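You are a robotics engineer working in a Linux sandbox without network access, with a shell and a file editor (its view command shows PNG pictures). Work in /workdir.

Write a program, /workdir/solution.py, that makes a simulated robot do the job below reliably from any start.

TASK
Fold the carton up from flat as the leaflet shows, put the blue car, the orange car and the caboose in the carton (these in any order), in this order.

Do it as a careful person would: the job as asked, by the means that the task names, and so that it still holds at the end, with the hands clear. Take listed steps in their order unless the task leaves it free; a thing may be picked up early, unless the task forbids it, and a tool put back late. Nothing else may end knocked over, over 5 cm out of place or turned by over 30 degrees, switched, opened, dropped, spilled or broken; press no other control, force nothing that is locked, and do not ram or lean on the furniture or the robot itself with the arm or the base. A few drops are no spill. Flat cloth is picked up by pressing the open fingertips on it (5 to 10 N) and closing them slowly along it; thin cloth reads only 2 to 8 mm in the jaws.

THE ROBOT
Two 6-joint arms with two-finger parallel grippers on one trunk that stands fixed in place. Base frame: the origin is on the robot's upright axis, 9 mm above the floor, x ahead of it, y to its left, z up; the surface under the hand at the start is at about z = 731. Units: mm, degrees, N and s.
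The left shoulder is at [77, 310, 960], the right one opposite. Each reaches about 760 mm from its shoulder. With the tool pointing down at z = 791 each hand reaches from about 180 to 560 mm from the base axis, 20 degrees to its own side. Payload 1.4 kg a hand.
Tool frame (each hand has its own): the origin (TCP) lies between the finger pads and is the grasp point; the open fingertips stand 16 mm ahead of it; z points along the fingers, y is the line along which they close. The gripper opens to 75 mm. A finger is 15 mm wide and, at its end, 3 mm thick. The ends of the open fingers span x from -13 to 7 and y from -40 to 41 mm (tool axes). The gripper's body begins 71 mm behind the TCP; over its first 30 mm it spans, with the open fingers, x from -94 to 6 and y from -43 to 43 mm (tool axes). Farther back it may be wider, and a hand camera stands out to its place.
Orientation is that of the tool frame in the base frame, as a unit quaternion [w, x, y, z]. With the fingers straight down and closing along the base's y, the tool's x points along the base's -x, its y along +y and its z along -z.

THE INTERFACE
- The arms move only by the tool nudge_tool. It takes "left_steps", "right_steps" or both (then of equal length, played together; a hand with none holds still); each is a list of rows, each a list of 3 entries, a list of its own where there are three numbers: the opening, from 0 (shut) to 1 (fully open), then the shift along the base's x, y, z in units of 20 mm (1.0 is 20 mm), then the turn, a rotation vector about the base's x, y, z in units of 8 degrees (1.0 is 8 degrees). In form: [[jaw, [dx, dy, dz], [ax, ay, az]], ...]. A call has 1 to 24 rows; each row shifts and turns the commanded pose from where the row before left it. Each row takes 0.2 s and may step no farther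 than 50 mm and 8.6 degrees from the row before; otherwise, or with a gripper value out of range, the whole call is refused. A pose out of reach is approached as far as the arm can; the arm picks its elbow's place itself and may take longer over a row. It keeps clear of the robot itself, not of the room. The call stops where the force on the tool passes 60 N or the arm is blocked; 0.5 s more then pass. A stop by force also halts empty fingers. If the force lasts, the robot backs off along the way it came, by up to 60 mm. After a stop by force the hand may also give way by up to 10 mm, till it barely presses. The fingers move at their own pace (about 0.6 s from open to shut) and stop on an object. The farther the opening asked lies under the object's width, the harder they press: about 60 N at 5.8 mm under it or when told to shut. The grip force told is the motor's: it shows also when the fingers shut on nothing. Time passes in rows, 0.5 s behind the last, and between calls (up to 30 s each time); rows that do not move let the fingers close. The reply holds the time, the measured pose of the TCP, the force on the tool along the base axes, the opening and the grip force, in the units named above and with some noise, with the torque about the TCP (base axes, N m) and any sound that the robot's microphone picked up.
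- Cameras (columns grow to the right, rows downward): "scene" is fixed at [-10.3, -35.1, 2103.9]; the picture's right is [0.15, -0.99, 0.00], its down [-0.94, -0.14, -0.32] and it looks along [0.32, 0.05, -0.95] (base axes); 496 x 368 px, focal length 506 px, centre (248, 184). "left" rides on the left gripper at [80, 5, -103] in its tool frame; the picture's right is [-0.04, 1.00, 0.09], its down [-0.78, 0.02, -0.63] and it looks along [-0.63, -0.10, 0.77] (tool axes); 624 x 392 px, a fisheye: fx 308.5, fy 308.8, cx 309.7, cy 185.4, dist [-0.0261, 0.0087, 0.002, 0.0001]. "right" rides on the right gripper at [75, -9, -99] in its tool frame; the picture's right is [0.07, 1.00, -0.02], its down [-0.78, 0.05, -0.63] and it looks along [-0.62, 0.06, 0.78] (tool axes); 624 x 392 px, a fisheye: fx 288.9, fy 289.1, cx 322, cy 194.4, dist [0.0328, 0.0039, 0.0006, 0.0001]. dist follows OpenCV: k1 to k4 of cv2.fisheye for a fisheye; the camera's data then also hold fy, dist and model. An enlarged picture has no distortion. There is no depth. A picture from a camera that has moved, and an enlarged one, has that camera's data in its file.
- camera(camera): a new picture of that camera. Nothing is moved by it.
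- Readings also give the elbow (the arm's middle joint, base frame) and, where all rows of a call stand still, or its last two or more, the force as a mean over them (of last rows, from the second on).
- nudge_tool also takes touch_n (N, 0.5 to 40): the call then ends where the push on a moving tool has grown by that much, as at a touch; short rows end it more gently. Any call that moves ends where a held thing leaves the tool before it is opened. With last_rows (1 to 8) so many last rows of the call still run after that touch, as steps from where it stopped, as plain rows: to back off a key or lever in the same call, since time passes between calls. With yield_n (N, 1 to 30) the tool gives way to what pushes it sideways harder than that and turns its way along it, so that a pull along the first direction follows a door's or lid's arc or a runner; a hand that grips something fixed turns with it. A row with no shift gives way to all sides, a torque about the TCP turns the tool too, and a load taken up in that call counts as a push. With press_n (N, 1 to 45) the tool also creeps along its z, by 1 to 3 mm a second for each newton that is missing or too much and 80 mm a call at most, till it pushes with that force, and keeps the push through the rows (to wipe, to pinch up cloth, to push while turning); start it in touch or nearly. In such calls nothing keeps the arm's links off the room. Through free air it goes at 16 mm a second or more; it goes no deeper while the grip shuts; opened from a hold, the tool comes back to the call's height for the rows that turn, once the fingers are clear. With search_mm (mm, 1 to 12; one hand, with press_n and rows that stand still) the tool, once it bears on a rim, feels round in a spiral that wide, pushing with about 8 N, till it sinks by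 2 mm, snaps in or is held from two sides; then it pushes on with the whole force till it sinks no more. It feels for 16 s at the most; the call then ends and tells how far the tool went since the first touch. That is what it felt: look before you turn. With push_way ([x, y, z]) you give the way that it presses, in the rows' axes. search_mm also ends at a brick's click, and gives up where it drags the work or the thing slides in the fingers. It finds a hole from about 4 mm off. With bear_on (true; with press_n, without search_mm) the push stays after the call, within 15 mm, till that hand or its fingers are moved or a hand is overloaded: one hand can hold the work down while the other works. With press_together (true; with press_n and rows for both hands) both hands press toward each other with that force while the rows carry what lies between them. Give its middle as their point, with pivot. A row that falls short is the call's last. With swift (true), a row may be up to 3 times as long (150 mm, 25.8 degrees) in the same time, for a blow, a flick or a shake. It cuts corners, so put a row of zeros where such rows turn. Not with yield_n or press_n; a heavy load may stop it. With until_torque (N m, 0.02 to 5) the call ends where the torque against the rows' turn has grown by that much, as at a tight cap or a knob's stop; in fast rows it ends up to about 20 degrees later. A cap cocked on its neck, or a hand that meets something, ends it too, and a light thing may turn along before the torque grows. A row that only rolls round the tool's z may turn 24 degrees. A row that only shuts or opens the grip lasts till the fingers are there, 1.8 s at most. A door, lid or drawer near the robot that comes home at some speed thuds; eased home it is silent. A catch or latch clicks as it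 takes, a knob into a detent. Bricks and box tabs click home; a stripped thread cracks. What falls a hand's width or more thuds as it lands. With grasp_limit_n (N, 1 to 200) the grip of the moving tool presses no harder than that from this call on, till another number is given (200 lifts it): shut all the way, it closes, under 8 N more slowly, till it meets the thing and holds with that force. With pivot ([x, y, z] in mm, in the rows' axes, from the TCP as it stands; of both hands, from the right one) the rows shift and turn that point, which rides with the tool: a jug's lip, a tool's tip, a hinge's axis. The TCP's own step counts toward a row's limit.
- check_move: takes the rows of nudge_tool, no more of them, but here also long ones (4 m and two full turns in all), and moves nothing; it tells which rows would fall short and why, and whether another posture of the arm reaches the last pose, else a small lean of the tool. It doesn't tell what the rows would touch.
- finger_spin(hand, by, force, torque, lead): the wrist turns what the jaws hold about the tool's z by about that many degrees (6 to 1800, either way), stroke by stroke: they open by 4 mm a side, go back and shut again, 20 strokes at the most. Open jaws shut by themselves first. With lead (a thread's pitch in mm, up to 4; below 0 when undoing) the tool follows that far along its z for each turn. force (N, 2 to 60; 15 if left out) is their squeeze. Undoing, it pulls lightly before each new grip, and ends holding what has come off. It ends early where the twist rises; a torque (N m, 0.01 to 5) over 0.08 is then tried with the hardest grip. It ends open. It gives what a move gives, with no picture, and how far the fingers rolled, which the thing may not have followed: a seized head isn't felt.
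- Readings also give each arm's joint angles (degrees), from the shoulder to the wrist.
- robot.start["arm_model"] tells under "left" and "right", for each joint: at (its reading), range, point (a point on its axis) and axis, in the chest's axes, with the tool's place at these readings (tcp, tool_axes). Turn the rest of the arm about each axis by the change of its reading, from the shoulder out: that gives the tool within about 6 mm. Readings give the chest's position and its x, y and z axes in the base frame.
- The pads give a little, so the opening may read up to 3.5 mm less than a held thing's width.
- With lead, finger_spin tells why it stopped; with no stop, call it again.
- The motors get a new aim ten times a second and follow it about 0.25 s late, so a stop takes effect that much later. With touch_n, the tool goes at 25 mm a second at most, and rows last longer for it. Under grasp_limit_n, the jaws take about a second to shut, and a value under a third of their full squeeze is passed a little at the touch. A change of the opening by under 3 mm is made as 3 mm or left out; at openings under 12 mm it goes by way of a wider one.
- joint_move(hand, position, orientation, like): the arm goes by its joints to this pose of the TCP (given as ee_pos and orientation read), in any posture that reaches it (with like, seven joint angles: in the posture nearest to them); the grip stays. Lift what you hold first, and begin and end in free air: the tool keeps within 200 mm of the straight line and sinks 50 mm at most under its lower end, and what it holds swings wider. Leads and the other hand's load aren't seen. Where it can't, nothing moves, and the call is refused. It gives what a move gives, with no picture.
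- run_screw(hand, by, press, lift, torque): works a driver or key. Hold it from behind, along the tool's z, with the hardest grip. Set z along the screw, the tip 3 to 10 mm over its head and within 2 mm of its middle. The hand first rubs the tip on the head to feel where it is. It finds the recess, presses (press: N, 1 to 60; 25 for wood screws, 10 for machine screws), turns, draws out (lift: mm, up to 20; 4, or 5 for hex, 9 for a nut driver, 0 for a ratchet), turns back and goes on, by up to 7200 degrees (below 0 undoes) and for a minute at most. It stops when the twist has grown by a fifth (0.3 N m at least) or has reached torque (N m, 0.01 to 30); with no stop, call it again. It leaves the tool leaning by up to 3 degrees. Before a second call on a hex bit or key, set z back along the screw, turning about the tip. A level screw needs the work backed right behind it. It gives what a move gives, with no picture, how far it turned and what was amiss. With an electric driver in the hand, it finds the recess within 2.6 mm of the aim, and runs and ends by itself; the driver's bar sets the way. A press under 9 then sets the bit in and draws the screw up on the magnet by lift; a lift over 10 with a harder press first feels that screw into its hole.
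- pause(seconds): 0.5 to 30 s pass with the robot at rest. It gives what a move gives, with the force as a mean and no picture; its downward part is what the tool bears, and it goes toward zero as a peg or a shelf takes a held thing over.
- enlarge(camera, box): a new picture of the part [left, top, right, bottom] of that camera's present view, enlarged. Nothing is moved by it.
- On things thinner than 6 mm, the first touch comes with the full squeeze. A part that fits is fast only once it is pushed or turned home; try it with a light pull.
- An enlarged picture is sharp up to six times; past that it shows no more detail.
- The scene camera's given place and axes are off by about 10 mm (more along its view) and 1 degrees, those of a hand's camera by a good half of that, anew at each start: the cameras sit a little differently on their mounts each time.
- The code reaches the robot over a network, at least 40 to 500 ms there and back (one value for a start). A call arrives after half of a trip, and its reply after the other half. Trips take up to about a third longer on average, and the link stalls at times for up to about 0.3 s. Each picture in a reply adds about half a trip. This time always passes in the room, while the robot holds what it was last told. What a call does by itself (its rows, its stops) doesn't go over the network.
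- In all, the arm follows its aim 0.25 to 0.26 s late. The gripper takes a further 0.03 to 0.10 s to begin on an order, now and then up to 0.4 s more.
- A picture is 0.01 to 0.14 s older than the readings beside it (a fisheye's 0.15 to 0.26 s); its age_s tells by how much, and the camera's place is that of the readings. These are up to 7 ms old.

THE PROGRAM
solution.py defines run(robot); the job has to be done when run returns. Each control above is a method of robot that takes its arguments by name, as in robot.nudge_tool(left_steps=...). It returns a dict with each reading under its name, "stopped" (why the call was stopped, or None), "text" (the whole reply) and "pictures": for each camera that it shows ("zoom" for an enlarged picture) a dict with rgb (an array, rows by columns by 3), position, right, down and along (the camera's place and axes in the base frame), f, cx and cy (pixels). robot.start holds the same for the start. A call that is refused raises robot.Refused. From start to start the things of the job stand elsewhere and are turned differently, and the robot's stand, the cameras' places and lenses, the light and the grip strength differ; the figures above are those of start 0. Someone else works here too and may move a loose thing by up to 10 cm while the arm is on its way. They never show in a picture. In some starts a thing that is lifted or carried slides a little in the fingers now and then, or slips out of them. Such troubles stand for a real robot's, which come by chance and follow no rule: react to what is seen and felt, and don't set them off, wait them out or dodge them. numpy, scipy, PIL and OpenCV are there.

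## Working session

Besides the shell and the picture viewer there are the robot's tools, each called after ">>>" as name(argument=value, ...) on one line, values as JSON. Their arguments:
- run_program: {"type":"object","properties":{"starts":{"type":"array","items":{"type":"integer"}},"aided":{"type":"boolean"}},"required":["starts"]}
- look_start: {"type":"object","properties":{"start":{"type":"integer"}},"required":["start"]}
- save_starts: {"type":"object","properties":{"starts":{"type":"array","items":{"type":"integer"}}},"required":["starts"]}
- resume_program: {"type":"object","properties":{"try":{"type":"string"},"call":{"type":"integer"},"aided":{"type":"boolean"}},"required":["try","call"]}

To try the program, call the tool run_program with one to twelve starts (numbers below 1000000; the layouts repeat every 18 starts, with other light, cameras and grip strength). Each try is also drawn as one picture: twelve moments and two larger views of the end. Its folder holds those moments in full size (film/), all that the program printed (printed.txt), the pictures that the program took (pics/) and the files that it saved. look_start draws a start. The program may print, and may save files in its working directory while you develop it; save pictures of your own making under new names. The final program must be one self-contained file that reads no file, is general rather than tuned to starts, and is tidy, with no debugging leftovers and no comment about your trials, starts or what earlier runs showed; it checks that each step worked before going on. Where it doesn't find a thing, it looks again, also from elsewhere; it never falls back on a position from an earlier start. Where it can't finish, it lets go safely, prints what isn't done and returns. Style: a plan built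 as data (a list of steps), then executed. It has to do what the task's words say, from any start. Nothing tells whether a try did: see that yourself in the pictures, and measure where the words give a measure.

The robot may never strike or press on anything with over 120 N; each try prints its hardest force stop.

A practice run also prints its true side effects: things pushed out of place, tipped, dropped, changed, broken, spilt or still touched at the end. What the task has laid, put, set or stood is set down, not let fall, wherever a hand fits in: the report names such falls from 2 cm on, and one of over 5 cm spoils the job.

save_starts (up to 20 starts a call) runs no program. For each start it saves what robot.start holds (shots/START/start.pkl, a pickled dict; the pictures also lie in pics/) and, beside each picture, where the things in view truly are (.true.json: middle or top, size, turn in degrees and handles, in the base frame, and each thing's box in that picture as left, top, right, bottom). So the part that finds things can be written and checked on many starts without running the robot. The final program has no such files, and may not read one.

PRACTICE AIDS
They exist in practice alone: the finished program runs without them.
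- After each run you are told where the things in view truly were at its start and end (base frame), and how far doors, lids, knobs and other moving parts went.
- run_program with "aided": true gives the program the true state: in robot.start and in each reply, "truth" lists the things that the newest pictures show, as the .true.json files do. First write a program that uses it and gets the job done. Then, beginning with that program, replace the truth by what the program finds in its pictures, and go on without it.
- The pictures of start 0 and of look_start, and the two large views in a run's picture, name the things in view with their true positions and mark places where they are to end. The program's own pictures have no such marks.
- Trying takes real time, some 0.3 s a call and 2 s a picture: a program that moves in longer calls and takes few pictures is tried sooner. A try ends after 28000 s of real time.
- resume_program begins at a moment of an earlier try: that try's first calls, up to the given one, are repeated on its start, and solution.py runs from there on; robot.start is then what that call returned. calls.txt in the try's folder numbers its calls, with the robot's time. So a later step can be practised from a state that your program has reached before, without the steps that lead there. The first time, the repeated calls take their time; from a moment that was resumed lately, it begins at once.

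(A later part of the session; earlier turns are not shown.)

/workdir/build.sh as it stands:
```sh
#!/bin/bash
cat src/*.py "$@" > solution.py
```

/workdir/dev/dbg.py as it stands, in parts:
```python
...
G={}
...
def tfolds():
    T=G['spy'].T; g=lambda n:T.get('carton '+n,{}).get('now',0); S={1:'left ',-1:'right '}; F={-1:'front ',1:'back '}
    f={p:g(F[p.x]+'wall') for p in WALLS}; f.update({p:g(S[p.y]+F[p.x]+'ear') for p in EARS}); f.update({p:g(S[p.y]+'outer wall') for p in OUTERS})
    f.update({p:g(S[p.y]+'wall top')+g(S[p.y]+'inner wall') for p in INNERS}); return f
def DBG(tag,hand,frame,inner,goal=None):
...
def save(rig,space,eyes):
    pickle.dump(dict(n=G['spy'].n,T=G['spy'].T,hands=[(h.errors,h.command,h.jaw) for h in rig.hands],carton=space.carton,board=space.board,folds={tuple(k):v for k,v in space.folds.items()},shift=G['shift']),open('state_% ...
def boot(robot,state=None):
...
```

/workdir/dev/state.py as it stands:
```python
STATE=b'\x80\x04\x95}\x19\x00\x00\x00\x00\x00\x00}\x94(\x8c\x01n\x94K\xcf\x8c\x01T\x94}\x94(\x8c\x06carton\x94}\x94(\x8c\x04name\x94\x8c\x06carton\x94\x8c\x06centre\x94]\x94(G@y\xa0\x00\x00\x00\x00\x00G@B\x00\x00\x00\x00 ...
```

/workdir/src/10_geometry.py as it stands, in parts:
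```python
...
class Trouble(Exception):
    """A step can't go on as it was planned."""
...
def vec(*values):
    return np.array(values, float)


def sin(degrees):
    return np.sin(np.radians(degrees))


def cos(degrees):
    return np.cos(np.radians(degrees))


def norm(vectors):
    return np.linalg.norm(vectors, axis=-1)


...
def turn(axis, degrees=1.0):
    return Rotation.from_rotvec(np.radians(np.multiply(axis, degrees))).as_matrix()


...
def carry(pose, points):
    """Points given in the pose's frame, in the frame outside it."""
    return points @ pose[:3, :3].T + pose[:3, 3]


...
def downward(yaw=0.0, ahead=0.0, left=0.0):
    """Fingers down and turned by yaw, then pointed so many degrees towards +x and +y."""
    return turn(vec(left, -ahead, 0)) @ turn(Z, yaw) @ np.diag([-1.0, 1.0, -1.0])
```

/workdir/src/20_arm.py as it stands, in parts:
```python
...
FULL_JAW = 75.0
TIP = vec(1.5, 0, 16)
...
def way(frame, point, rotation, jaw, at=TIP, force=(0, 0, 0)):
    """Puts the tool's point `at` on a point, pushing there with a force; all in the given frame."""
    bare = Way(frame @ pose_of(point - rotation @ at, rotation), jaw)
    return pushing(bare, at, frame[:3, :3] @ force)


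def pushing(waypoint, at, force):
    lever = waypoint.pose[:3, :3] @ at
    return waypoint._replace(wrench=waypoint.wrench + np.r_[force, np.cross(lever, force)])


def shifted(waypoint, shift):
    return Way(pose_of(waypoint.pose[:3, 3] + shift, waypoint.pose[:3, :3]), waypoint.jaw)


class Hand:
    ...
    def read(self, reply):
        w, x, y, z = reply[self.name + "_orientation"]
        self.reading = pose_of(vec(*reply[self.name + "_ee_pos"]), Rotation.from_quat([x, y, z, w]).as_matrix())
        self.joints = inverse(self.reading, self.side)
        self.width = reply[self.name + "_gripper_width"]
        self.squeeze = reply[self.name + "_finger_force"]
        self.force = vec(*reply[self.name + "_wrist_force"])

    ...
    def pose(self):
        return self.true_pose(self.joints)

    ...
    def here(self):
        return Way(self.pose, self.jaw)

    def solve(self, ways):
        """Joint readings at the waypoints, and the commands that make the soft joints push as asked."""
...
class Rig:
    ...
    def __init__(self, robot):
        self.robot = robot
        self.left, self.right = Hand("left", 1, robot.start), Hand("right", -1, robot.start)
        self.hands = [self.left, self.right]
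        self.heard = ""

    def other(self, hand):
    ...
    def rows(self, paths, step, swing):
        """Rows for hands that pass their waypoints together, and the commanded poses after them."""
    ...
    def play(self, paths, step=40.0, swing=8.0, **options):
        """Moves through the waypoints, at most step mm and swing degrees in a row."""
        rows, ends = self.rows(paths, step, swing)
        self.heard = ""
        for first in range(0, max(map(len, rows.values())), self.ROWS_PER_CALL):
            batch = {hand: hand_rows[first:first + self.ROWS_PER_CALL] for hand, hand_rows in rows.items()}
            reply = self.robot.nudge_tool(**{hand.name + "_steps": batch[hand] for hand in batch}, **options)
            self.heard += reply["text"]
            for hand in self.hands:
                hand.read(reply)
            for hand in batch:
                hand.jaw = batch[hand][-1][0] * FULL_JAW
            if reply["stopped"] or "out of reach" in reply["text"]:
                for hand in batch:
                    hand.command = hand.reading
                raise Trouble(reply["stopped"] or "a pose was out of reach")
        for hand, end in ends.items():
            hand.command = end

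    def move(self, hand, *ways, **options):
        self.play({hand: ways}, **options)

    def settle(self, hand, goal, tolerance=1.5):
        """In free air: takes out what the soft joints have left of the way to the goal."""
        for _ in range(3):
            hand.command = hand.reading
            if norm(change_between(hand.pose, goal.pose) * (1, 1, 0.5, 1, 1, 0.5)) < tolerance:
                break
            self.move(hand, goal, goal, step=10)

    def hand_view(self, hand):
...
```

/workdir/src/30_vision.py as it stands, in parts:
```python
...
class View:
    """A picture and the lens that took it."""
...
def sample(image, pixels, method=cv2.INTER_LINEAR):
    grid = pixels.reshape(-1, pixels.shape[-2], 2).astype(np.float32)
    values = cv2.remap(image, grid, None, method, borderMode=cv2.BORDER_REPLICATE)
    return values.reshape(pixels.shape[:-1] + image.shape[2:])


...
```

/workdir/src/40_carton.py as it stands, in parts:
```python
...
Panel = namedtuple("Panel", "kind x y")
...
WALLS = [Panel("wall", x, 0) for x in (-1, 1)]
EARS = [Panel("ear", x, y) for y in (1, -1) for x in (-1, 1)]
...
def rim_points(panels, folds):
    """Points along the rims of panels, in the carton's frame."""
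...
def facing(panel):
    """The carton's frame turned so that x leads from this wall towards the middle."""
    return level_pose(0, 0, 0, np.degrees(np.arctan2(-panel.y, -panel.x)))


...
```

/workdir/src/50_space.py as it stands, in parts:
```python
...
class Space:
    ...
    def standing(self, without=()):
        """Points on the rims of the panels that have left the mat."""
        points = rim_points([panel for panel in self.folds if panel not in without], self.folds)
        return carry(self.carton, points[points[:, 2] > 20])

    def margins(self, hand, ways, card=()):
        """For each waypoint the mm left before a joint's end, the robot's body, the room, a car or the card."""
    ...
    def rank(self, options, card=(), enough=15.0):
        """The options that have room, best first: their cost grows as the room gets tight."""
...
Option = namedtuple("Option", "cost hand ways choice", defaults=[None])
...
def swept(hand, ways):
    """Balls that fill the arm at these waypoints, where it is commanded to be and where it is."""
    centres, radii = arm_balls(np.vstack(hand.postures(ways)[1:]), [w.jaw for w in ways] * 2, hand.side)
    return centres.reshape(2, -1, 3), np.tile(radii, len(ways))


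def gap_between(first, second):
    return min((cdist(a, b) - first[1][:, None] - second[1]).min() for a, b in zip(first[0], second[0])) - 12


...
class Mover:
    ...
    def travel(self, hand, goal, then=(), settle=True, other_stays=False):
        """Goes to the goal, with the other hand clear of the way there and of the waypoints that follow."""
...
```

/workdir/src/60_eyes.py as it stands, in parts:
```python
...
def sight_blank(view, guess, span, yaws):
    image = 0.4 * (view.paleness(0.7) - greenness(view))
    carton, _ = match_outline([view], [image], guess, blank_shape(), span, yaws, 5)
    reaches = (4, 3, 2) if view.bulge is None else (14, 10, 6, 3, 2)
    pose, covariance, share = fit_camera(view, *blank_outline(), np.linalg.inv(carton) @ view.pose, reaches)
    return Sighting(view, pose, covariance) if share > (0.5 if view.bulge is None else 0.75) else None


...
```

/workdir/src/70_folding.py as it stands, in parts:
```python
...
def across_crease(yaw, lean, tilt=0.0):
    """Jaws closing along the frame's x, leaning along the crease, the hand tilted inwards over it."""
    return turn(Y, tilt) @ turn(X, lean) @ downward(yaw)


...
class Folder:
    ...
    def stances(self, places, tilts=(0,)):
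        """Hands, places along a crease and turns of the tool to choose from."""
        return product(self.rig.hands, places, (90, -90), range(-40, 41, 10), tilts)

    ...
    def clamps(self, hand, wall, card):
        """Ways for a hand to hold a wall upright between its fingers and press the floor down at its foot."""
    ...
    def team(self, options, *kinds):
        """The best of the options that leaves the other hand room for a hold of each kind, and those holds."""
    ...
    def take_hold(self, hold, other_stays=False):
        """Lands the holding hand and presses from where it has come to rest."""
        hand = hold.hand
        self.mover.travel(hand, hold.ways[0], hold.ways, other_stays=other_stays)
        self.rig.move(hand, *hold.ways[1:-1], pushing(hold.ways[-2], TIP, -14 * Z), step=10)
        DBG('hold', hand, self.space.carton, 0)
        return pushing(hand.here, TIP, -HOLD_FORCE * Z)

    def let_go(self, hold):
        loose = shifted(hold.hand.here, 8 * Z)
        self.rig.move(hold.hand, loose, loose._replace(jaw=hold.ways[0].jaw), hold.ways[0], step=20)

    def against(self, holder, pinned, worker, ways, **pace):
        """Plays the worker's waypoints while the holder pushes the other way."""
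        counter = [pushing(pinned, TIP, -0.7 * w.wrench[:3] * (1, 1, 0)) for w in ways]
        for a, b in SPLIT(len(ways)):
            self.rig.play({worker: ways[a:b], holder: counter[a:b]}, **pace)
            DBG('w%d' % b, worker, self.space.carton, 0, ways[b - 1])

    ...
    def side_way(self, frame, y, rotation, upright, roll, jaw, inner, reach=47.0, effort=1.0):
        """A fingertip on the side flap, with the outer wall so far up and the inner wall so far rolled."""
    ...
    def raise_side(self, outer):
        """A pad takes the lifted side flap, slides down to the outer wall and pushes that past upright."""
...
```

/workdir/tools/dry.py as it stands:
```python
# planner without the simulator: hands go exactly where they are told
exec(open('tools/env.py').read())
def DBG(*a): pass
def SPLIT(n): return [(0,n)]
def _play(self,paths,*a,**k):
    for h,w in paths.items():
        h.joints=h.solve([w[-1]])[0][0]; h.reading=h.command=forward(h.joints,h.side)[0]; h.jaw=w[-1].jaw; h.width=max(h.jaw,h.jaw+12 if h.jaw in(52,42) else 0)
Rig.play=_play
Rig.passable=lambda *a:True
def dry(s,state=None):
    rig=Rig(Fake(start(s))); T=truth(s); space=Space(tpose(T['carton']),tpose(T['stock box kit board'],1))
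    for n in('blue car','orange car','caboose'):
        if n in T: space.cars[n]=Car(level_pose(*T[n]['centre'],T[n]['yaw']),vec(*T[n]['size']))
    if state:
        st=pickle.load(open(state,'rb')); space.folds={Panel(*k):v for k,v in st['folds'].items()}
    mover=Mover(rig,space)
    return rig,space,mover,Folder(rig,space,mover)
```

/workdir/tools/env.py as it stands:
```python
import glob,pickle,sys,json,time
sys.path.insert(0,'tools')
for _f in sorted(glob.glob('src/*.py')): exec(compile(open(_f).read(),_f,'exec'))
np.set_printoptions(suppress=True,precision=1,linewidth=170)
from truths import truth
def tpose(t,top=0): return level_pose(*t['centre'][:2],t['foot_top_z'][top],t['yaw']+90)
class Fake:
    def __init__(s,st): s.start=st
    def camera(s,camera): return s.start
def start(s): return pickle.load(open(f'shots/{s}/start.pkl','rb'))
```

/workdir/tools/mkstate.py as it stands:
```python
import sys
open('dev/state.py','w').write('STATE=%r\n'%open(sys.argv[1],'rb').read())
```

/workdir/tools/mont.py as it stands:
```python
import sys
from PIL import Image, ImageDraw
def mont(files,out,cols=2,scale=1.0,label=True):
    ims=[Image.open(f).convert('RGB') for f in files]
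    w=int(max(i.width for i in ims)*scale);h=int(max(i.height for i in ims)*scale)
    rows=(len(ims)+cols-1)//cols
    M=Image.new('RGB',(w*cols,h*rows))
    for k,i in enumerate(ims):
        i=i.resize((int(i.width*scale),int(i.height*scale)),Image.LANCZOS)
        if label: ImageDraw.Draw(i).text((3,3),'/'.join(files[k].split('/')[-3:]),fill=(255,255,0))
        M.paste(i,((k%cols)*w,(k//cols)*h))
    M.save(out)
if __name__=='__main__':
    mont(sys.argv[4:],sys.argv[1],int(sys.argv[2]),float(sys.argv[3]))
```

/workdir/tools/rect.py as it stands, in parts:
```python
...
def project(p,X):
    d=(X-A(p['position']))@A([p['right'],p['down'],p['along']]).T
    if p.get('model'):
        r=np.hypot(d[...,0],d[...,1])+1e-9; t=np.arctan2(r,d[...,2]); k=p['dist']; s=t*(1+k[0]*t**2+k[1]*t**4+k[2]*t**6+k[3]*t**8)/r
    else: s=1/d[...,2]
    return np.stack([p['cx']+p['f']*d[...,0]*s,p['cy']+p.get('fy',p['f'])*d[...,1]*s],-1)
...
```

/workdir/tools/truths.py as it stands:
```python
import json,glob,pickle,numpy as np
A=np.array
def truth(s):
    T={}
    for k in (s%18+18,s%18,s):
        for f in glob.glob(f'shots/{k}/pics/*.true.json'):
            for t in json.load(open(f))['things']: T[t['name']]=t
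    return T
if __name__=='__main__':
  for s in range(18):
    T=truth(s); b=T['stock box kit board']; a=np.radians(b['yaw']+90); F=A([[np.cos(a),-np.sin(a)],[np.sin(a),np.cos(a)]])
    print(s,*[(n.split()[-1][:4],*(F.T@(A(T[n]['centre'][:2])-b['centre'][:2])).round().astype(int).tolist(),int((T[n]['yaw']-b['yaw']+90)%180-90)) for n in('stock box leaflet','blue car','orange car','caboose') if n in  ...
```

```bash
cd /workdir && cat tools/rect.py; cat > tmp/b.py <<'E'
exec(open('tools/env.py').read())
from PIL import Image
fs=sorted(glob.glob('runs/033_start0/pics/*_left.png'))[:8]+sorted(glob.glob('runs/033_start0/pics/*_right.png'))[:8]
T=truth(0); c=tpose(T['carton']); outs=[]
for f in fs:
    d=json.load(open(f[:-4]+'.json')); d['rgb']=np.array(Image.open(f).convert('RGB'))
    v=View(d); s=sight_blank(v,c,130,np.arange(-21,22,3))
    if not s: continue
    sg=np.sign(s.pose[1,3]); dist=norm(s.pose[:3,3]-vec(0,sg*237,0)); print(f,s.pose[:3,3],dist)
    x,y=np.meshgrid(np.arange(-85,85,.2),sg*np.arange(225,250,.2))
    im=sample(v.rgb,v.project(np.dstack([x,y,3+0*x]),s.pose),cv2.INTER_CUBIC); 
    for yy in (235,240,245): im[int((yy-225)*5),::6]=(255,0,0)
    outs.append((dist,im))
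Image.fromarray(np.clip(np.vstack([o[1] for o in sorted(outs,key=lambda o:o[0])[:4]]),0,255).astype(np.uint8)).save('tmp/m.png')
E
python3 tmp/b.py
```

```text
import pickle,numpy as np,cv2,sys
A=np.array
def project(p,X):
    d=(X-A(p['position']))@A([p['right'],p['down'],p['along']]).T
    if p.get('model'):
        r=np.hypot(d[...,0],d[...,1])+1e-9; t=np.arctan2(r,d[...,2]); k=p['dist']; s=t*(1+k[0]*t**2+k[1]*t**4+k[2]*t**6+k[3]*t**8)/r
    else: s=1/d[...,2]
    return np.stack([p['cx']+p['f']*d[...,0]*s,p['cy']+p.get('fy',p['f'])*d[...,1]*s],-1)
def rect(p,c,sc=2,hx=170,hy=260):
    a=np.radians(c['yaw']+90); F=A([[np.cos(a),-np.sin(a),0],[np.sin(a),np.cos(a),0],[0,0,1]])
    x,y=np.meshgrid(np.arange(hx,-hx,-1/sc),np.arange(hy,-hy,-1/sc),indexing='ij')
    X=np.stack([x,y,0*x],-1)@F.T+A([*c['centre'][:2],c['foot_top_z'][1]])
    return cv2.remap(p['rgb'],project(p,X).astype(np.float32),None,cv2.INTER_CUBIC)
if __name__=='__main__':
    m,T,D=pickle.load(open('runs/023_start10/cal.pkl','rb'))
    print({k:v for k,v in D[0][2].items() if k!='rgb'}); print(D[0][1])
    ims=[D[i][2]['rgb'] for i in(0,3,15,18)]
    cv2.imwrite('tmp/m.png',np.vstack([np.hstack(ims[:2]),np.hstack(ims[2:])])[...,::-1])
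runs/033_start0/pics/000_left.png [-242.8  407.1  333.8] 446.4450207471608
runs/033_start0/pics/001_left.png [-242.7  407.2  333.7] 446.3358025464505
runs/033_start0/pics/009_left.png [ -43.  -111.1  290.2] 319.24729243242956
runs/033_start0/pics/012_left.png [-204.     7.9  232.2] 384.7853330808567
runs/033_start0/pics/017_left.png [ 38.5 209.1 265.3] 269.54365843411904
runs/033_start0/pics/021_left.png [-141.6  125.9  262.2] 318.03706010804007
runs/033_start0/pics/024_left.png [-167.3  186.3  191.9] 259.5793764557594
runs/033_start0/pics/000_right.png [-174.3 -197.2  370.8] 411.6446534409028
runs/033_start0/pics/002_right.png [-174.2 -197.1  370.9] 411.74257327886426
runs/033_start0/pics/030_right.png [-221.2  135.3  207.8] 320.07628076800364
runs/033_start0/pics/033_right.png [-187.  -131.5  213.2] 302.58962796506745
runs/033_start0/pics/037_right.png [  14.8 -121.3  252.8] 278.4020190704891
runs/033_start0/pics/041_right.png [-20.1 -45.5 272. ] 333.23850439002814
runs/033_start0/pics/044_right.png [-195.4   56.6  257.7] 370.3311279893936
```

View /workdir/tmp/m.png

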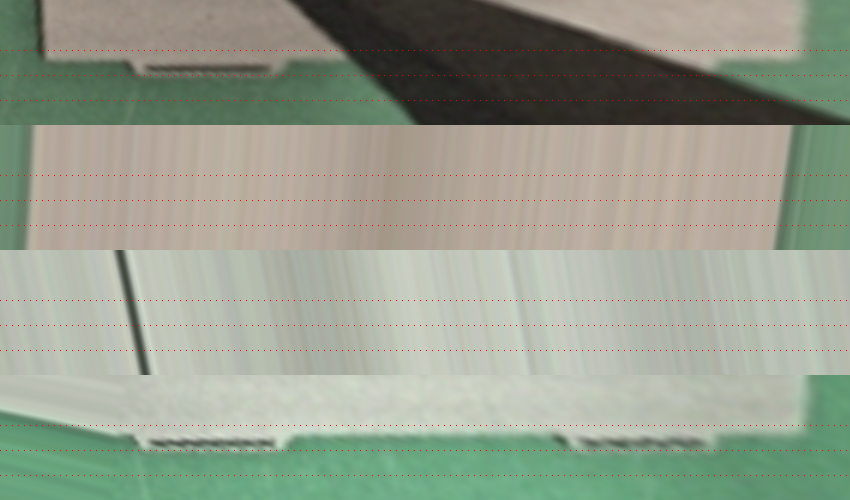

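```bash
cd /workdir && python3 tools/mont.py tmp/m.png 2 0.8 $(ls runs/039_start0/pics/*.png | tail -3)
```

```text
(no output)
```

View /workdir/tmp/m.png

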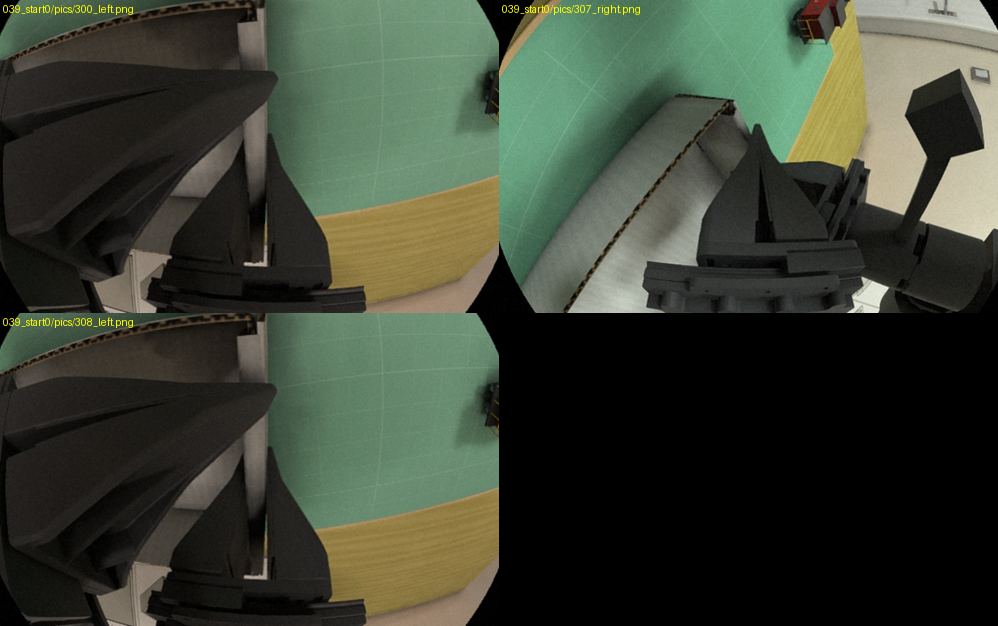

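```bash
cd /workdir && cat > dev/t3.py <<'E'
def run(robot):
    rig,space,mover,eyes,f=boot(robot,STATE); h,o=rig.left,rig.right
    T=G['spy'].T; space.carton=tpose(T['carton']); space.carton[:3,3]+=G['shift']; space.folds=tfolds()
    for a in rig.hands: a.command=a.reading
    h.jaw=0; o.jaw=0
    balls=swept(h,[h.here])
    options=[]
    for x,az,lean in product((-60,-50,-40),(-30,-15,0,15),(40,)):
        R=turn(Z,az)@downward(-90,0,lean)
        w=way(space.carton,vec(x,104,67),R,0,vec(-20,0,0))
        options.append(Option(abs(az)+abs(x)/5,o,[shifted(w,14*Z),w,pushing(w,vec(-20,0,0),-35*Z)],(x,az,lean)))
    c=[x for x in space.rank(options) if gap_between(balls,swept(o,x.ways))>-3][0]; print(c.choice)
    rig.move(o,shifted(o.here,40*Z+40*X),shifted(c.ways[0],40*Z-90*Y),c.ways[0]); rig.settle(o,c.ways[0]); DBG('over',o,space.carton,0)
    w=c.ways[1]; rig.move(o,w,shifted(w,-4*Z),step=5); DBG('land',o,space.carton,0); rig.hand_view(h)
    p=o.here
    for F in (5,10,15,20,25,32,40):
        rig.move(o,*[pushing(p,vec(-20,0,0),-F*Z)]*3,step=6); DBG('press%d'%F,o,space.carton,0)
        if 'click' in rig.heard: break
    rig.hand_view(o); rig.hand_view(h)
    rig.move(o,p,shifted(p,20*Z))
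    rig.robot.nudge_tool(left_steps=[[.5,[0,0,0],[0,0,0]]]*5,grasp_limit_n=200); DBG('open',h,space.carton,0)
E
./build.sh dev/dbg.py dev/state.py dev/t3.py
```

```text
(no output)
```

>>> resume_program(try="038_start0", call=245, aided=true)

```text
start 0: the program crashed; ended at 529 s after 3 calls; force stops 0; side effects: stock box left side is still touched; stock box left inner is still touched; picture: runs/040_start0/film.png
truly, at the start (base frame, mm): carton middle [407.0, 32.0, 741.0], turned -93.0 degrees; blue car middle [557.0, -308.0, 764.0], turned -135.0 degrees; carton inside top [411.0, 32.0, 743.0], turned -93.0 degrees; orange car middle [407.0, -367.0, 762.0], turned 41.0 degrees; caboose middle [376.0, 389.0, 768.0], turned -83.0 degrees; carton right front ear middle [288.0, -106.0, 741.0], turned to -0.0 degrees (shut 90.0, open 0.0); carton right wall top middle [397.0, -143.0, 741.0], turned to 0.0 degrees (shut 90.0, open 0.0); carton right inner wall middle [395.0, -177.0, 741.0], turned to 0.0 degrees (shut 90.0, open 0.0); carton right outer wall middle [399.0, -109.0, 741.0], turned to 0.0 degrees (shut 90.0, open 0.0); carton front wall middle [295.0, 38.0, 741.0], turned to -0.0 degrees (shut 90.0, open 0.0); carton left inner wall middle [419.0, 240.0, 741.0], turned to 0.0 degrees (shut 90.0, open 0.0); carton right back ear middle [509.0, -119.0, 741.0], turned to -0.0 degrees (shut 90.0, open 0.0); stock box kit board middle [403.0, 30.0, 735.0], turned -82.0 degrees; carton left front ear middle [305.0, 183.0, 741.0], turned to -0.0 degrees (shut 90.0, open 0.0); carton left wall top middle [417.0, 207.0, 741.0], turned to -0.0 degrees (shut 90.0, open 0.0); carton left outer wall middle [415.0, 173.0, 741.0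], turned to 0.0 degrees (shut 90.0, open 0.0)
truly, at the end (base frame, mm): carton middle [408.0, 36.0, 741.0], turned -94.0 degrees; blue car middle [557.0, -308.0, 764.0], turned -135.0 degrees; carton inside top [412.0, 36.0, 743.0], turned -94.0 degrees; orange car middle [407.0, -367.0, 762.0], turned 41.0 degrees; caboose middle [376.0, 389.0, 768.0], turned -83.0 degrees; carton left inner wall middle [416.0, 140.0, 776.0], turned to 118.5 degrees (shut 90.0, open 0.0); carton left outer wall middle [416.0, 146.0, 772.0], turned to 90.4 degrees (shut 90.0, open 0.0); carton left wall top middle [416.0, 143.0, 804.0], turned to 61.1 degrees (shut 90.0, open 0.0); carton left front ear middle [370.0, 146.0, 773.0], turned to 90.0 degrees (shut 90.0, open 0.0); carton front wall middle [326.0, 42.0, 772.0], turned to 87.1 degrees (shut 90.0, open 0.0); carton right front ear middle [350.0, -84.0, 772.0], turned to 63.6 degrees (shut 90.0, open 0.0); stock box kit board middle [402.0, 31.0, 735.0], turned -82.0 degrees; carton back wall middle [492.0, 30.0, 772.0], turned to 86.3 degrees (shut 90.0, open 0.0); carton right outer wall middle [398.0, -105.0, 741.0], turned to 0.0 degrees (shut 90.0, open 0.0); carton right wall top middle [396.0, -139.0, 742.0], turned to 1.9 degrees (shut 90.0, open 0.0); carton right inner wall middle [394.0, -169.0, 756.0], turned to 26.6 degrees (shut 90.0, open 0.0)
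truly, parts that move: carton right front ear turns from 90 (shut) to 0 (open) degrees: -0 at the start, -0 to 63.6 on the way, 63.6 at the end; carton right wall top turns from 90 (shut) to 0 (open) degrees: 0 at the start, 0 to 1.9 on the way, 1.9 at the end; carton right inner wall turns from 90 (shut) to 0 (open) degrees: 0 at the start, 0 to 26.6 on the way, 26.6 at the end; carton right outer wall turns from 90 (shut) to 0 (open) degrees: 0 at the start, 0 to 0 on the way, 0 at the end; carton front wall turns from 90 (shut) to 0 (open) degrees: -0 at the start, -0 to 87.1 on the way, 87.1 at the end; carton left inner wall turns from 90 (shut) to 0 (open) degrees: 0 at the start, 0 to 118.5 on the way, 118.5 at the end; carton right back ear turns from 90 (shut) to 0 (open) degrees: -0 at the start, -0 to -0 on the way, -0 at the end; carton left front ear turns from 90 (shut) to 0 (open) degrees: -0 at the start, -0 to 90 on the way, 90 at the end
Traceback (most recent call last):
  File "solution.py", line 1172, in run
    c=[x for x in space.rank(options) if gap_between(balls,swept(o,x.ways))>-3][0]; print(c.choice)
      ~~~~~~~~~~~~~~~~~~~~~~~~~~~~~~~~~~~~~~~~~~~~~~~~~~~~~~~~~~~~~~~~~~~~~~~~~^^^
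IndexError: list index out of range
```

```bash
cd /workdir && cat > tmp/b.py <<'E'
exec(open('tools/dry.py').read())
rig,space,mover,f=dry(0); h,o=rig.left,rig.right
fr=space.carton@facing(Panel('outer',0,1))
for yaw in (90,-90):
  hw=way(fr,vec(-108,0,27),across_crease(yaw,0,0),9); print(yaw,hw.pose[:3,0]); balls=swept(h,[hw])
  for x,az,lean in product((-60,60),(-45,-30,-15,0,15,30,45),(40,)):
        R=turn(Z,az)@downward(-90,0,lean)
        w=way(space.carton,vec(x,104,67),R,0,vec(-20,0,0))
        ws=[shifted(w,14*Z),w,pushing(w,vec(-20,0,0),-35*Z)]
        print(x,az,space.margins(o,ws),round(gap_between(balls,swept(o,ws))),round(gap_between(balls,swept(o,ws[:2]))),np.degrees(o.solve(ws)[1][-1]))
E
python3 tmp/b.py
```

```text
90 [-1.   0.1  0. ]
-60 -45 [-148.4 -148.4 -148.4] -20 -20 [  60.7   43.   113.     9.9    7.4 -165.5]
-60 -30 [-190. -190. -190.] -15 -15 [ 56.1  42.2 115.    8.2  -0.4 179.3]
-60 -15 [-144.2 -144.2 -144.2] -13 -9 [ 51.6  43.1 112.6  10.3  -8.  164.1]
-60 0 [-95.6 -95.6 -95.7] -21 -2 [ 47.7  45.8 105.8  16.4 -14.5 147.9]
-60 15 [-42.2 -42.2 -42.3] -29 -10 [ 44.8  50.8  94.2  26.8 -19.  130.1]
-60 30 [15.9 15.9 15.9] -35 -23 [ 43.1  58.7  77.1  41.6 -21.3 110.7]
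-60 45 [22.4 23.3 23.3] -50 -50 [ 42.6  71.6  50.7  61.6 -22.1  90.8]
60 -45 [-179.3 -179.3 -179.3] -50 -50 [  47.5   53.9   92.2   19.7    2.2 -175.8]
60 -30 [-161. -161. -161.] -46 -46 [ 43.6  54.4  91.2  20.5  -5.4 169.7]
60 -15 [-115.3 -115.3 -115.3] -44 -44 [ 40.   57.1  84.8  25.6 -12.2 154.4]
60 0 [-65.3 -65.3 -65.3] -46 -46 [ 37.2  62.7  72.2  35.6 -17.4 137.8]
60 15 [-10. -10. -10.] -47 -47 [ 35.3  73.6  48.7  52.9 -20.6 119.3]
60 30 [-12.4 -12.4 -12.2] -46 -46 [ 34.4  89.6  15.2  76.4 -21.9  99.6]
60 45 [-12.3 -12.3 -12.2] -16 -16 [ 34.4  89.7  15.   82.8 -21.9  80.1]
-90 [ 1.  -0.1  0. ]
-60 -45 [-148.4 -148.4 -148.4] -49 -49 [  60.7   43.   113.     9.9    7.4 -165.5]
-60 -30 [-190. -190. -190.] -49 -49 [ 56.1  42.2 115.    8.2  -0.4 179.3]
-60 -15 [-144.2 -144.2 -144.2] -47 -47 [ 51.6  43.1 112.6  10.3  -8.  164.1]
-60 0 [-95.6 -95.6 -95.7] -46 -46 [ 47.7  45.8 105.8  16.4 -14.5 147.9]
-60 15 [-42.2 -42.2 -42.3] -45 -45 [ 44.8  50.8  94.2  26.8 -19.  130.1]
-60 30 [15.9 15.9 15.9] -46 -46 [ 43.1  58.7  77.1  41.6 -21.3 110.7]
-60 45 [22.4 23.3 23.3] -50 -50 [ 42.6  71.6  50.7  61.6 -22.1  90.8]
60 -45 [-179.3 -179.3 -179.3] -56 -56 [  47.5   53.9   92.2   19.7    2.2 -175.8]
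60 -30 [-161. -161. -161.] -38 -38 [ 43.6  54.4  91.2  20.5  -5.4 169.7]
60 -15 [-115.3 -115.3 -115.3] -20 -20 [ 40.   57.1  84.8  25.6 -12.2 154.4]
60 0 [-65.3 -65.3 -65.3] -19 -18 [ 37.2  62.7  72.2  35.6 -17.4 137.8]
60 15 [-10. -10. -10.] -27 -20 [ 35.3  73.6  48.7  52.9 -20.6 119.3]
60 30 [-12.4 -12.4 -12.2] -47 -47 [ 34.4  89.6  15.2  76.4 -21.9  99.6]
60 45 [-12.3 -12.3 -12.2] -47 -47 [ 34.4  89.7  15.   82.8 -21.9  80.1]
```

```bash
cd /workdir && cat > dev/t3.py <<'E'
def run(robot):
    rig,space,mover,eyes,f=boot(robot,STATE); h,o=rig.left,rig.right
    T=G['spy'].T; space.carton=tpose(T['carton']); space.carton[:3,3]+=G['shift']; space.folds=tfolds()
    h.command=h.reading; h.jaw=3
    fr=space.carton@facing(Panel('outer',0,1))
    def flush(t,F,d=20,slack=0):
        R=across_crease(90,0,-t); n=vec(cos(t),0,sin(t))
        tip=vec(-104.2,0,62.6)+1.5*n+d*vec(sin(t),0,-cos(t)); w=(tip[0]+112.3)/cos(t)+slack
        at=TIP+vec(0,np.sign(R[0,1])*w/2,0)
        return pushing(way(fr,tip,R,w,at),at-d*Z,-F*Z)
    rig.move(h,*[h.here._replace(jaw=30)]*2,grasp_limit_n=200); DBG('open',h,fr,1)
    rig.move(h,flush(15,0,25,10),flush(30,0,22,5),flush(45,0),step=8); DBG('tilt',h,fr,1)
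    for t,F in ((45,10),(45,20),(45,30),(38,25),(30,18),(22,14),(15,10),(7,8),(0,6)):
        w=flush(t,F); rig.move(h,w,w,step=8); DBG('t%d F%d'%(t,F),h,fr,1,w)
        if 'click' in rig.heard: break
    rig.move(h,*[w._replace(jaw=5)]*8); DBG('sq',h,fr,1)
    rig.move(h,*[h.here._replace(jaw=40)]*5); DBG('open',h,fr,1)
E
./build.sh dev/dbg.py dev/state.py dev/t3.py
```

```text
(no output)
```

>>> resume_program(try="035_start0", call=232, aided=true)

```text
start 0: the program crashed; ended at 528 s after 12 calls; force stops 0; side effects: stock box is still touched; stock box back is still touched; stock box left side is still touched; stock box left inner is still touched; picture: runs/041_start0/film.png
truly, at the start (base frame, mm): carton middle [407.0, 32.0, 741.0], turned -93.0 degrees; blue car middle [557.0, -308.0, 764.0], turned -135.0 degrees; carton inside top [411.0, 32.0, 743.0], turned -93.0 degrees; orange car middle [407.0, -367.0, 762.0], turned 41.0 degrees; caboose middle [376.0, 389.0, 768.0], turned -83.0 degrees; carton right front ear middle [288.0, -106.0, 741.0], turned to -0.0 degrees (shut 90.0, open 0.0); carton right wall top middle [397.0, -143.0, 741.0], turned to 0.0 degrees (shut 90.0, open 0.0); carton right inner wall middle [395.0, -177.0, 741.0], turned to 0.0 degrees (shut 90.0, open 0.0); carton right outer wall middle [399.0, -109.0, 741.0], turned to 0.0 degrees (shut 90.0, open 0.0); carton front wall middle [295.0, 38.0, 741.0], turned to -0.0 degrees (shut 90.0, open 0.0); carton left inner wall middle [419.0, 240.0, 741.0], turned to 0.0 degrees (shut 90.0, open 0.0); carton right back ear middle [509.0, -119.0, 741.0], turned to -0.0 degrees (shut 90.0, open 0.0); stock box kit board middle [403.0, 30.0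, 735.0], turned -82.0 degrees; carton left front ear middle [305.0, 183.0, 741.0], turned to -0.0 degrees (shut 90.0, open 0.0); carton left wall top middle [417.0, 207.0, 741.0], turned to -0.0 degrees (shut 90.0, open 0.0); carton left outer wall middle [415.0, 173.0, 741.0], turned to 0.0 degrees (shut 90.0, open 0.0)
truly, at the end (base frame, mm): carton middle [410.0, 36.0, 741.0], turned -94.0 degrees; blue car middle [557.0, -308.0, 764.0], turned -135.0 degrees; carton inside top [414.0, 36.0, 743.0], turned -94.0 degrees; orange car middle [407.0, -367.0, 762.0], turned 41.0 degrees; caboose middle [376.0, 389.0, 768.0], turned -83.0 degrees; carton left wall top middle [417.0, 144.0, 805.0], turned to 47.0 degrees (shut 90.0, open 0.0); carton left inner wall middle [417.0, 137.0, 777.0], turned to 124.2 degrees (shut 90.0, open 0.0); carton left outer wall middle [417.0, 147.0, 772.0], turned to 90.3 degrees (shut 90.0, open 0.0); carton left front ear middle [370.0, 147.0, 774.0], turned to 89.8 degrees (shut 90.0, open 0.0); carton right back ear middle [480.0, -113.0, 771.0], turned to 5.1 degrees (shut 90.0, open 0.0); carton back wall middle [493.0, 31.0, 772.0], turned to 86.8 degrees (shut 90.0, open 0.0); carton right outer wall middle [400.0, -105.0, 741.0], turned to 0.0 degrees (shut 90.0, open 0.0); stock box kit board middle [402.0, 31.0, 735.0], turned -82.0 degrees; carton right wall top middle [398.0, -139.0, 742.0], turned to 1.9 degrees (shut 90.0, open 0.0); carton front wall middle [326.0, 42.0, 772.0], turned to 84.8 degrees (shut 90.0, open 0.0); carton right front ear middle [351.0, -84.0, 774.0], turned to 63.6 degrees (shut 90.0, open 0.0)
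truly, parts that move: carton right front ear turns from 90 (shut) to 0 (open) degrees: -0 at the start, -0 to 63.6 on the way, 63.6 at the end; carton right wall top turns from 90 (shut) to 0 (open) degrees: 0 at the start, 0 to 1.9 on the way, 1.9 at the end; carton right inner wall turns from 90 (shut) to 0 (open) degrees: 0 at the start, 0 to 0 on the way, 0 at the end; carton right outer wall turns from 90 (shut) to 0 (open) degrees: 0 at the start, 0 to 0 on the way, 0 at the end; carton front wall turns from 90 (shut) to 0 (open) degrees: -0 at the start, -0 to 84.8 on the way, 84.8 at the end; carton left inner wall turns from 90 (shut) to 0 (open) degrees: 0 at the start, 0 to 124.2 on the way, 124.2 at the end; carton right back ear turns from 90 (shut) to 0 (open) degrees: -0 at the start, -0 to 5.1 on the way, 5.1 at the end; carton left front ear turns from 90 (shut) to 0 (open) degrees: -0 at the start, -0 to 90 on the way, 89.8 at the end
211 open l [-89.8  -6.1  25.8] w30 g1 F [1 1 2] bw=87 fw=84 lbe=90 lfe=90 liw=113 low=89 lwt=47 rbe=5 rfe=64 riw=27 rwt=2 c=(410, 36, 741, -94)
212 tilt l [-89.5  -0.   47.5] w33 g2 F [1 0 3] lfe=89 liw=98 low=87 lwt=41
213 t45 F10 l [-0.8 -0.6 -4.7] w34 g4 F [ 1 -5  9] liw=100
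214 t45 F20 l [-2.  -0.6 -8.6] w35 g10 F [ 5  4 15] liw=99 lwt=44
215 t45 F30 l [ -3.   -1.  -10.9] w35 g17 F [ 6  3 24] liw=96 lwt=48
216 t38 F25 l [ -2.2  -0.7 -10.2] w29 g17 F [ 4  5 17] fw=85 liw=101 low=88 lwt=49
217 t30 F18 l [-1.4 -1.  -9.1] w23 g10 F [ 2  2 10] liw=109 lwt=47
218 t22 F14 l [-0.8 -1.1 -8.2] w19 g7 F [2 6 4] lfe=90 liw=117 low=89 lwt=46
  ! 219 stopped in row 3 (left hand): the held thing left the tool; the commanded pose is now the measured one
Traceback (most recent call last):
  File "solution.py", line 1174, in run
    w=flush(t,F); rig.move(h,w,w,step=8); DBG('t%d F%d'%(t,F),h,fr,1,w)
                  ~~~~~~~~^^^^^^^^^^^^^^
  File "solution.py", line 305, in move
    self.play({hand: ways}, **options)
    ~~~~~~~~~^^^^^^^^^^^^^^^^^^^^^^^^^
  File "solution.py", line 300, in play
    raise Trouble(reply["stopped"] or "a pose was out of reach")
<run_path>.Trouble: stopped in row 3 (left hand): the held thing left the tool; the commanded pose is now the measured one
```

```bash
cd /workdir && for r in runs/02[89]* runs/03[0-2]*; do echo == $r; grep -n "wt=\|iw=" $r/printed.txt | sed 's/\[[^]]*\]//; s/c=(.*)//; s/ [bf]w=[-0-9]*//g' | cut -c1-110 | head -34; grep -n "span\b" $r/solution.py | head -2 | cut -c1-150; done
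```

```text
== runs/028_start16
3:169 tilt r  w69 g8 F [-1  1 20] rbe=98 riw=15 rwt=19
4:170 rel r  w75 g0 F [-1 -1 -3] rbe=81 riw=0 rwt=3 
7:178 tilt r  w65 g5 F [-2  4 14] rbe=93 rfe=72 riw=14 rwt=18 
8:179 rel r  w75 g0 F [ 1 -2 -3] rbe=77 riw=0 rwt=4 
11:187 tilt r  w67 g7 F [ 1  0 24] rbe=91 riw=17 rwt=21
12:188 rel r  w75 g0 F [ 1 -5 -3] rbe=83 riw=2 rwt=4 
15:201 w3 r  w75 g0 F [-5 -5  2] riw=1
16:202 w6 r  w69 g1 F [ 0 -5 -2] riw=16 row=17 rwt=23
17:203 w9 r  w44 g1 F [-5 -4  0] riw=18 row=38 rwt=48
18:204 w12 r  w40 g0 F [-6 -5  1] rbe=89 rfe=87 row=70 rwt=54
19:205 w15 r  w50 g0 F [6 2 0] rbe=74 rfe=73 riw=9 row=48 rwt=35
20:206 w17 r  w50 g0 F [ 1  0 -3] riw=7 row=34 rwt=27
27:224 tilt l  w54 g0 F [-3 -5 12] lbe=92 liw=1 
450:def match_outline(views, images, frame, outline, span, yaws, cell):
453:    half = edge + int(span / cell)
== runs/029_start16
2:216 land l  w75 g0 F [ 1 -4 11] lbe=71 lfe=70 rbe=74 rfe=73 riw=7 row=34 rwt=27 
5:219 tilt l  w71 g7 F [-2 -2 16] liw=1 lwt=2
6:220 tilt l  w71 g6 F [-2 -2 14] liw=4 lwt=4
7:222 tilt l  w66 g8 F [-1  0 14] lbe=72 liw=8 lwt=8
8:223 tilt l  w55 g0 F [ 0 -1 10] lbe=77 liw=0 lwt=0 row=33 
13:232 tilt l  w67 g12 F [-1  2 15] liw=1 lwt=2
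14:233 tilt l  w67 g11 F [-1 -2 17] liw=4 lwt=4
15:235 tilt l  w66 g9 F [-3 -1 18] liw=7 lwt=7
16:236 tilt l  w54 g0 F [-1 -3 12] lbe=75 liw=0 lwt=0
21:245 tilt l  w67 g6 F [-3  0 16] liw=2 lwt=2
22:246 tilt l  w66 g13 F [-2 -1 16] liw=5 lwt=5
23:248 tilt l  w65 g11 F [-3 -1 16] liw=8 lwt=8
24:249 tilt l  w65 g10 F [-3  0 17] lbe=74 liw=11 lwt=11
26:255 land l  w75 g0 F [-1 -3 13] lbe=72 liw=0 lwt=0
450:def match_outline(views, images, frame, outline, span, yaws, cell):
453:    half = edge + int(span / cell)
== runs/030_start16
450:def match_outline(views, images, frame, outline, span, yaws, cell):
453:    half = edge + int(span / cell)
== runs/031_start16
2:222 hold r  w0 g28 F [-1  0 25] lbe=71 lfe=70 rbe=74 rfe=73 riw=7 row=34 rwt=27 
450:def match_outline(views, images, frame, outline, span, yaws, cell):
453:    half = edge + int(span / cell)
== runs/032_start16
1:216 land l  w63 g0 F [0 0 4] lbe=71 lfe=70 rbe=74 rfe=73 riw=7 row=34 rwt=27 
3:218 tilt l  w54 g9 F [ 0  2 30] lbe=83 liw=29
4:219 rel l  w63 g0 F [ 0  1 -3] lbe=72 liw=7 lwt=-2 
6:230 hold r  w0 g39 F [-2  1 28] lwt=-1 
7:231 w6 l  w70 g1 F [ 1  4 -4] liw=27 low=17 lwt=13
8:232 w12 l  w40 g0 F [-2  5  2] lfe=85 liw=34 low=71 lwt=37
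9:233 w17 l  w50 g0 F [ 0  0 -3] lfe=70 liw=16 lwt=17
22:274 w3 r  w20 g0 F [ 2 -1  0] rwt=29
23:276 w6 r  w20 g0 F [-7 -3  0] rbe=79 rfe=80 riw=8 row=69 rwt=36
24:278 w9 r  w60 g1 F [-1  1  6] rbe=113 rfe=112 riw=14 row=93 rwt=47
25:280 w12 r  w64 g3 F [ 0 -1 21] rbe=126 rfe=125 riw=25 row=98 rwt=50
26:282 w15 r  w54 g19 F [ 4 -6 34] lfe=71 low=34 rbe=131 rfe=130 riw=42 row=96 rwt=45
27:284 w18 r  w53 g25 F [ 0 -3 39] lfe=72 low=31 rbe=130 riw=54 row=95 rwt=38
28:286 w21 r  w52 g24 F [-1 -2 38] low=28 riw=61 row=94 rwt=34
29:288 w23 r  w30 g0 F [ 4  1 -2] lfe=70 low=27 rbe=87 rfe=86 riw=46 row=74 rwt=40
450:def match_outline(views, images, frame, outline, span, yaws, cell):
453:    half = edge + int(span / cell)
```

```bash
cd /workdir && python3 - <<'E'
import re
p='src/20_arm.py'; s=open(p).read()
old=s[s.index("        self.heard = \"\"\n        for first in range(0"):s.index("        for hand, end in ends.items():")]
new='''        self.heard, first = "", 0
        while first < max(map(len, rows.values())):
            batch = {hand: hand_rows[first:first + self.ROWS_PER_CALL] for hand, hand_rows in rows.items()}
            reply = self.robot.nudge_tool(**{hand.name + "_steps": batch[hand] for hand in batch}, **options)
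            self.heard += reply["text"]
            for hand in self.hands:
                hand.read(reply)
            for hand in batch:
                hand.jaw = batch[hand][-1][0] * FULL_JAW
            if reply["stopped"] or "out of reach" in reply["text"]:
                for hand in batch:
                    hand.command = hand.reading
                raise Trouble(reply["stopped"] or "a pose was out of reach")
            first += self.ROWS_PER_CALL
'''
s=s.replace(old,new); open(p,'w').write(s)
E
cat > dev/t3.py <<'E'
def roll2(self, inner):
        space, outer = self.space, Panel("outer", 0, inner.y)
        frame, start = space.carton @ facing(outer), vec(space.folds[outer] - 8, space.folds[inner])
        options = []
        for hand, y, yaw, lean, tilt in self.stances((-25, 0, 25), (-20, -10)):
            rotation = across_crease(yaw, lean, tilt)
            over = [self.side_way(frame, y, rotation, *shape, 14, 1, 32) for shape in np.linspace(start, (90, 55), 6)]
            outside = shifted(over[0], -20 * frame[:3, 0])
            over = [shifted(outside, 40 * Z), outside, *over]
            over += [self.side_way(frame, y, rotation, 90, roll, jaw, 1, 32) for roll, jaw in ((58, 30), (62, 45), (66, 45))]
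            down=[]
            for roll in range(70,181,10):
                reach=np.interp(roll,(70,180),(32,52)); t=np.interp(roll,(140,180),(tilt,0))
                jaw=(3+6.6*sin(roll/2)+(reach-6.6)*sin(roll))/cos(t)+2
                down.append(self.side_way(frame, y, across_crease(yaw, lean, t), 90, roll, jaw, 1, reach, effort=roll < 160))
            down += [down[-1]._replace(jaw=6)] * 8 + [down[-1]._replace(jaw=30)] * 3
            down.append(shifted(down[-1], 65 * Z))
            options.append(Option(abs(lean) / 2 + (tilt + 20) / 2 + abs(y) / 5, hand, over + down, len(over)))
        flaps = [outer, inner] + [ear for ear in EARS if ear.y == inner.y]
        moving = carry(space.carton, np.vstack([rim_points([outer, inner], {outer: 95, inner: roll}) for roll in range(40, 160, 20)]))
        work, first, second = self.team(space.rank(options, space.standing(flaps), enough=8), *[
            lambda hand, wall=wall: self.clamps(hand, wall, np.vstack([space.standing([wall]), moving])) for wall in WALLS])
        pinned = self.take_hold(first)
        self.mover.travel(work.hand, work.ways[0], other_stays=True)
        self.against(first.hand, pinned, work.hand, work.ways[:work.choice], step=10)
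        self.let_go(first); DBG('free',first.hand,frame,0)
        pinned = self.take_hold(second, other_stays=True); G['split']=2
        self.against(second.hand, pinned, work.hand, work.ways[work.choice:], step=10)
        self.let_go(second); DBG('free',first.hand,frame,0)
def run(robot):
    rig,space,mover,eyes,f=boot(robot,STATE)
    def true():
        T=G['spy'].T; space.carton=tpose(T['carton']); space.carton[:3,3]+=G['shift']; space.folds=tfolds()
    true(); G['split']=5
    f.raise_side(Panel('outer',0,-1)); true(); save(rig,space,eyes); G['split']=4
    roll2(f,Panel('inner',0,-1))
E
python3 tools/mkstate.py runs/028_start16/state_208.pkl; ./build.sh dev/dbg.py dev/state.py dev/t3.py; grep -c . runs/028_start16/calls.txt; head -3 runs/029_start16/printed.txt; grep -n "resum" -i runs/029_start16/calls.txt runs/032_start16/calls.txt; sed -n 200,222p runs/029_start16/calls.txt
```

```text
254
-- 8 0
216 land l [-241.4    7.5   -3.3] w75 g0 F [ 1 -4 11] bw=62 fw=64 lbe=71 lfe=70 rbe=74 rfe=73 riw=7 row=34 rwt=27 c=(349, 21, 755, -79)
217 close l [-239.4    7.5   -3.8] w71 g8 F [ 0  3 23] c=(349, 22, 755, -79)
200 443.9 s nudge_tool
201 445.7 s nudge_tool
202 448.3 s nudge_tool
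203 450.3 s nudge_tool
204 452.3 s nudge_tool
205 455.6 s nudge_tool
206 458.4 s nudge_tool
207 459.6 s nudge_tool
208 459.9 s enlarge
209 460.4 s camera
210 460.8 s camera
211 461.2 s camera
212 465.4 s nudge_tool
213 466.8 s nudge_tool
214 468.0 s nudge_tool
215 469.2 s nudge_tool
216 471.6 s nudge_tool
217 478.0 s nudge_tool
218 478.3 s enlarge
219 479.4 s nudge_tool
220 480.4 s nudge_tool
221 480.7 s enlarge
222 482.4 s nudge_tool
```

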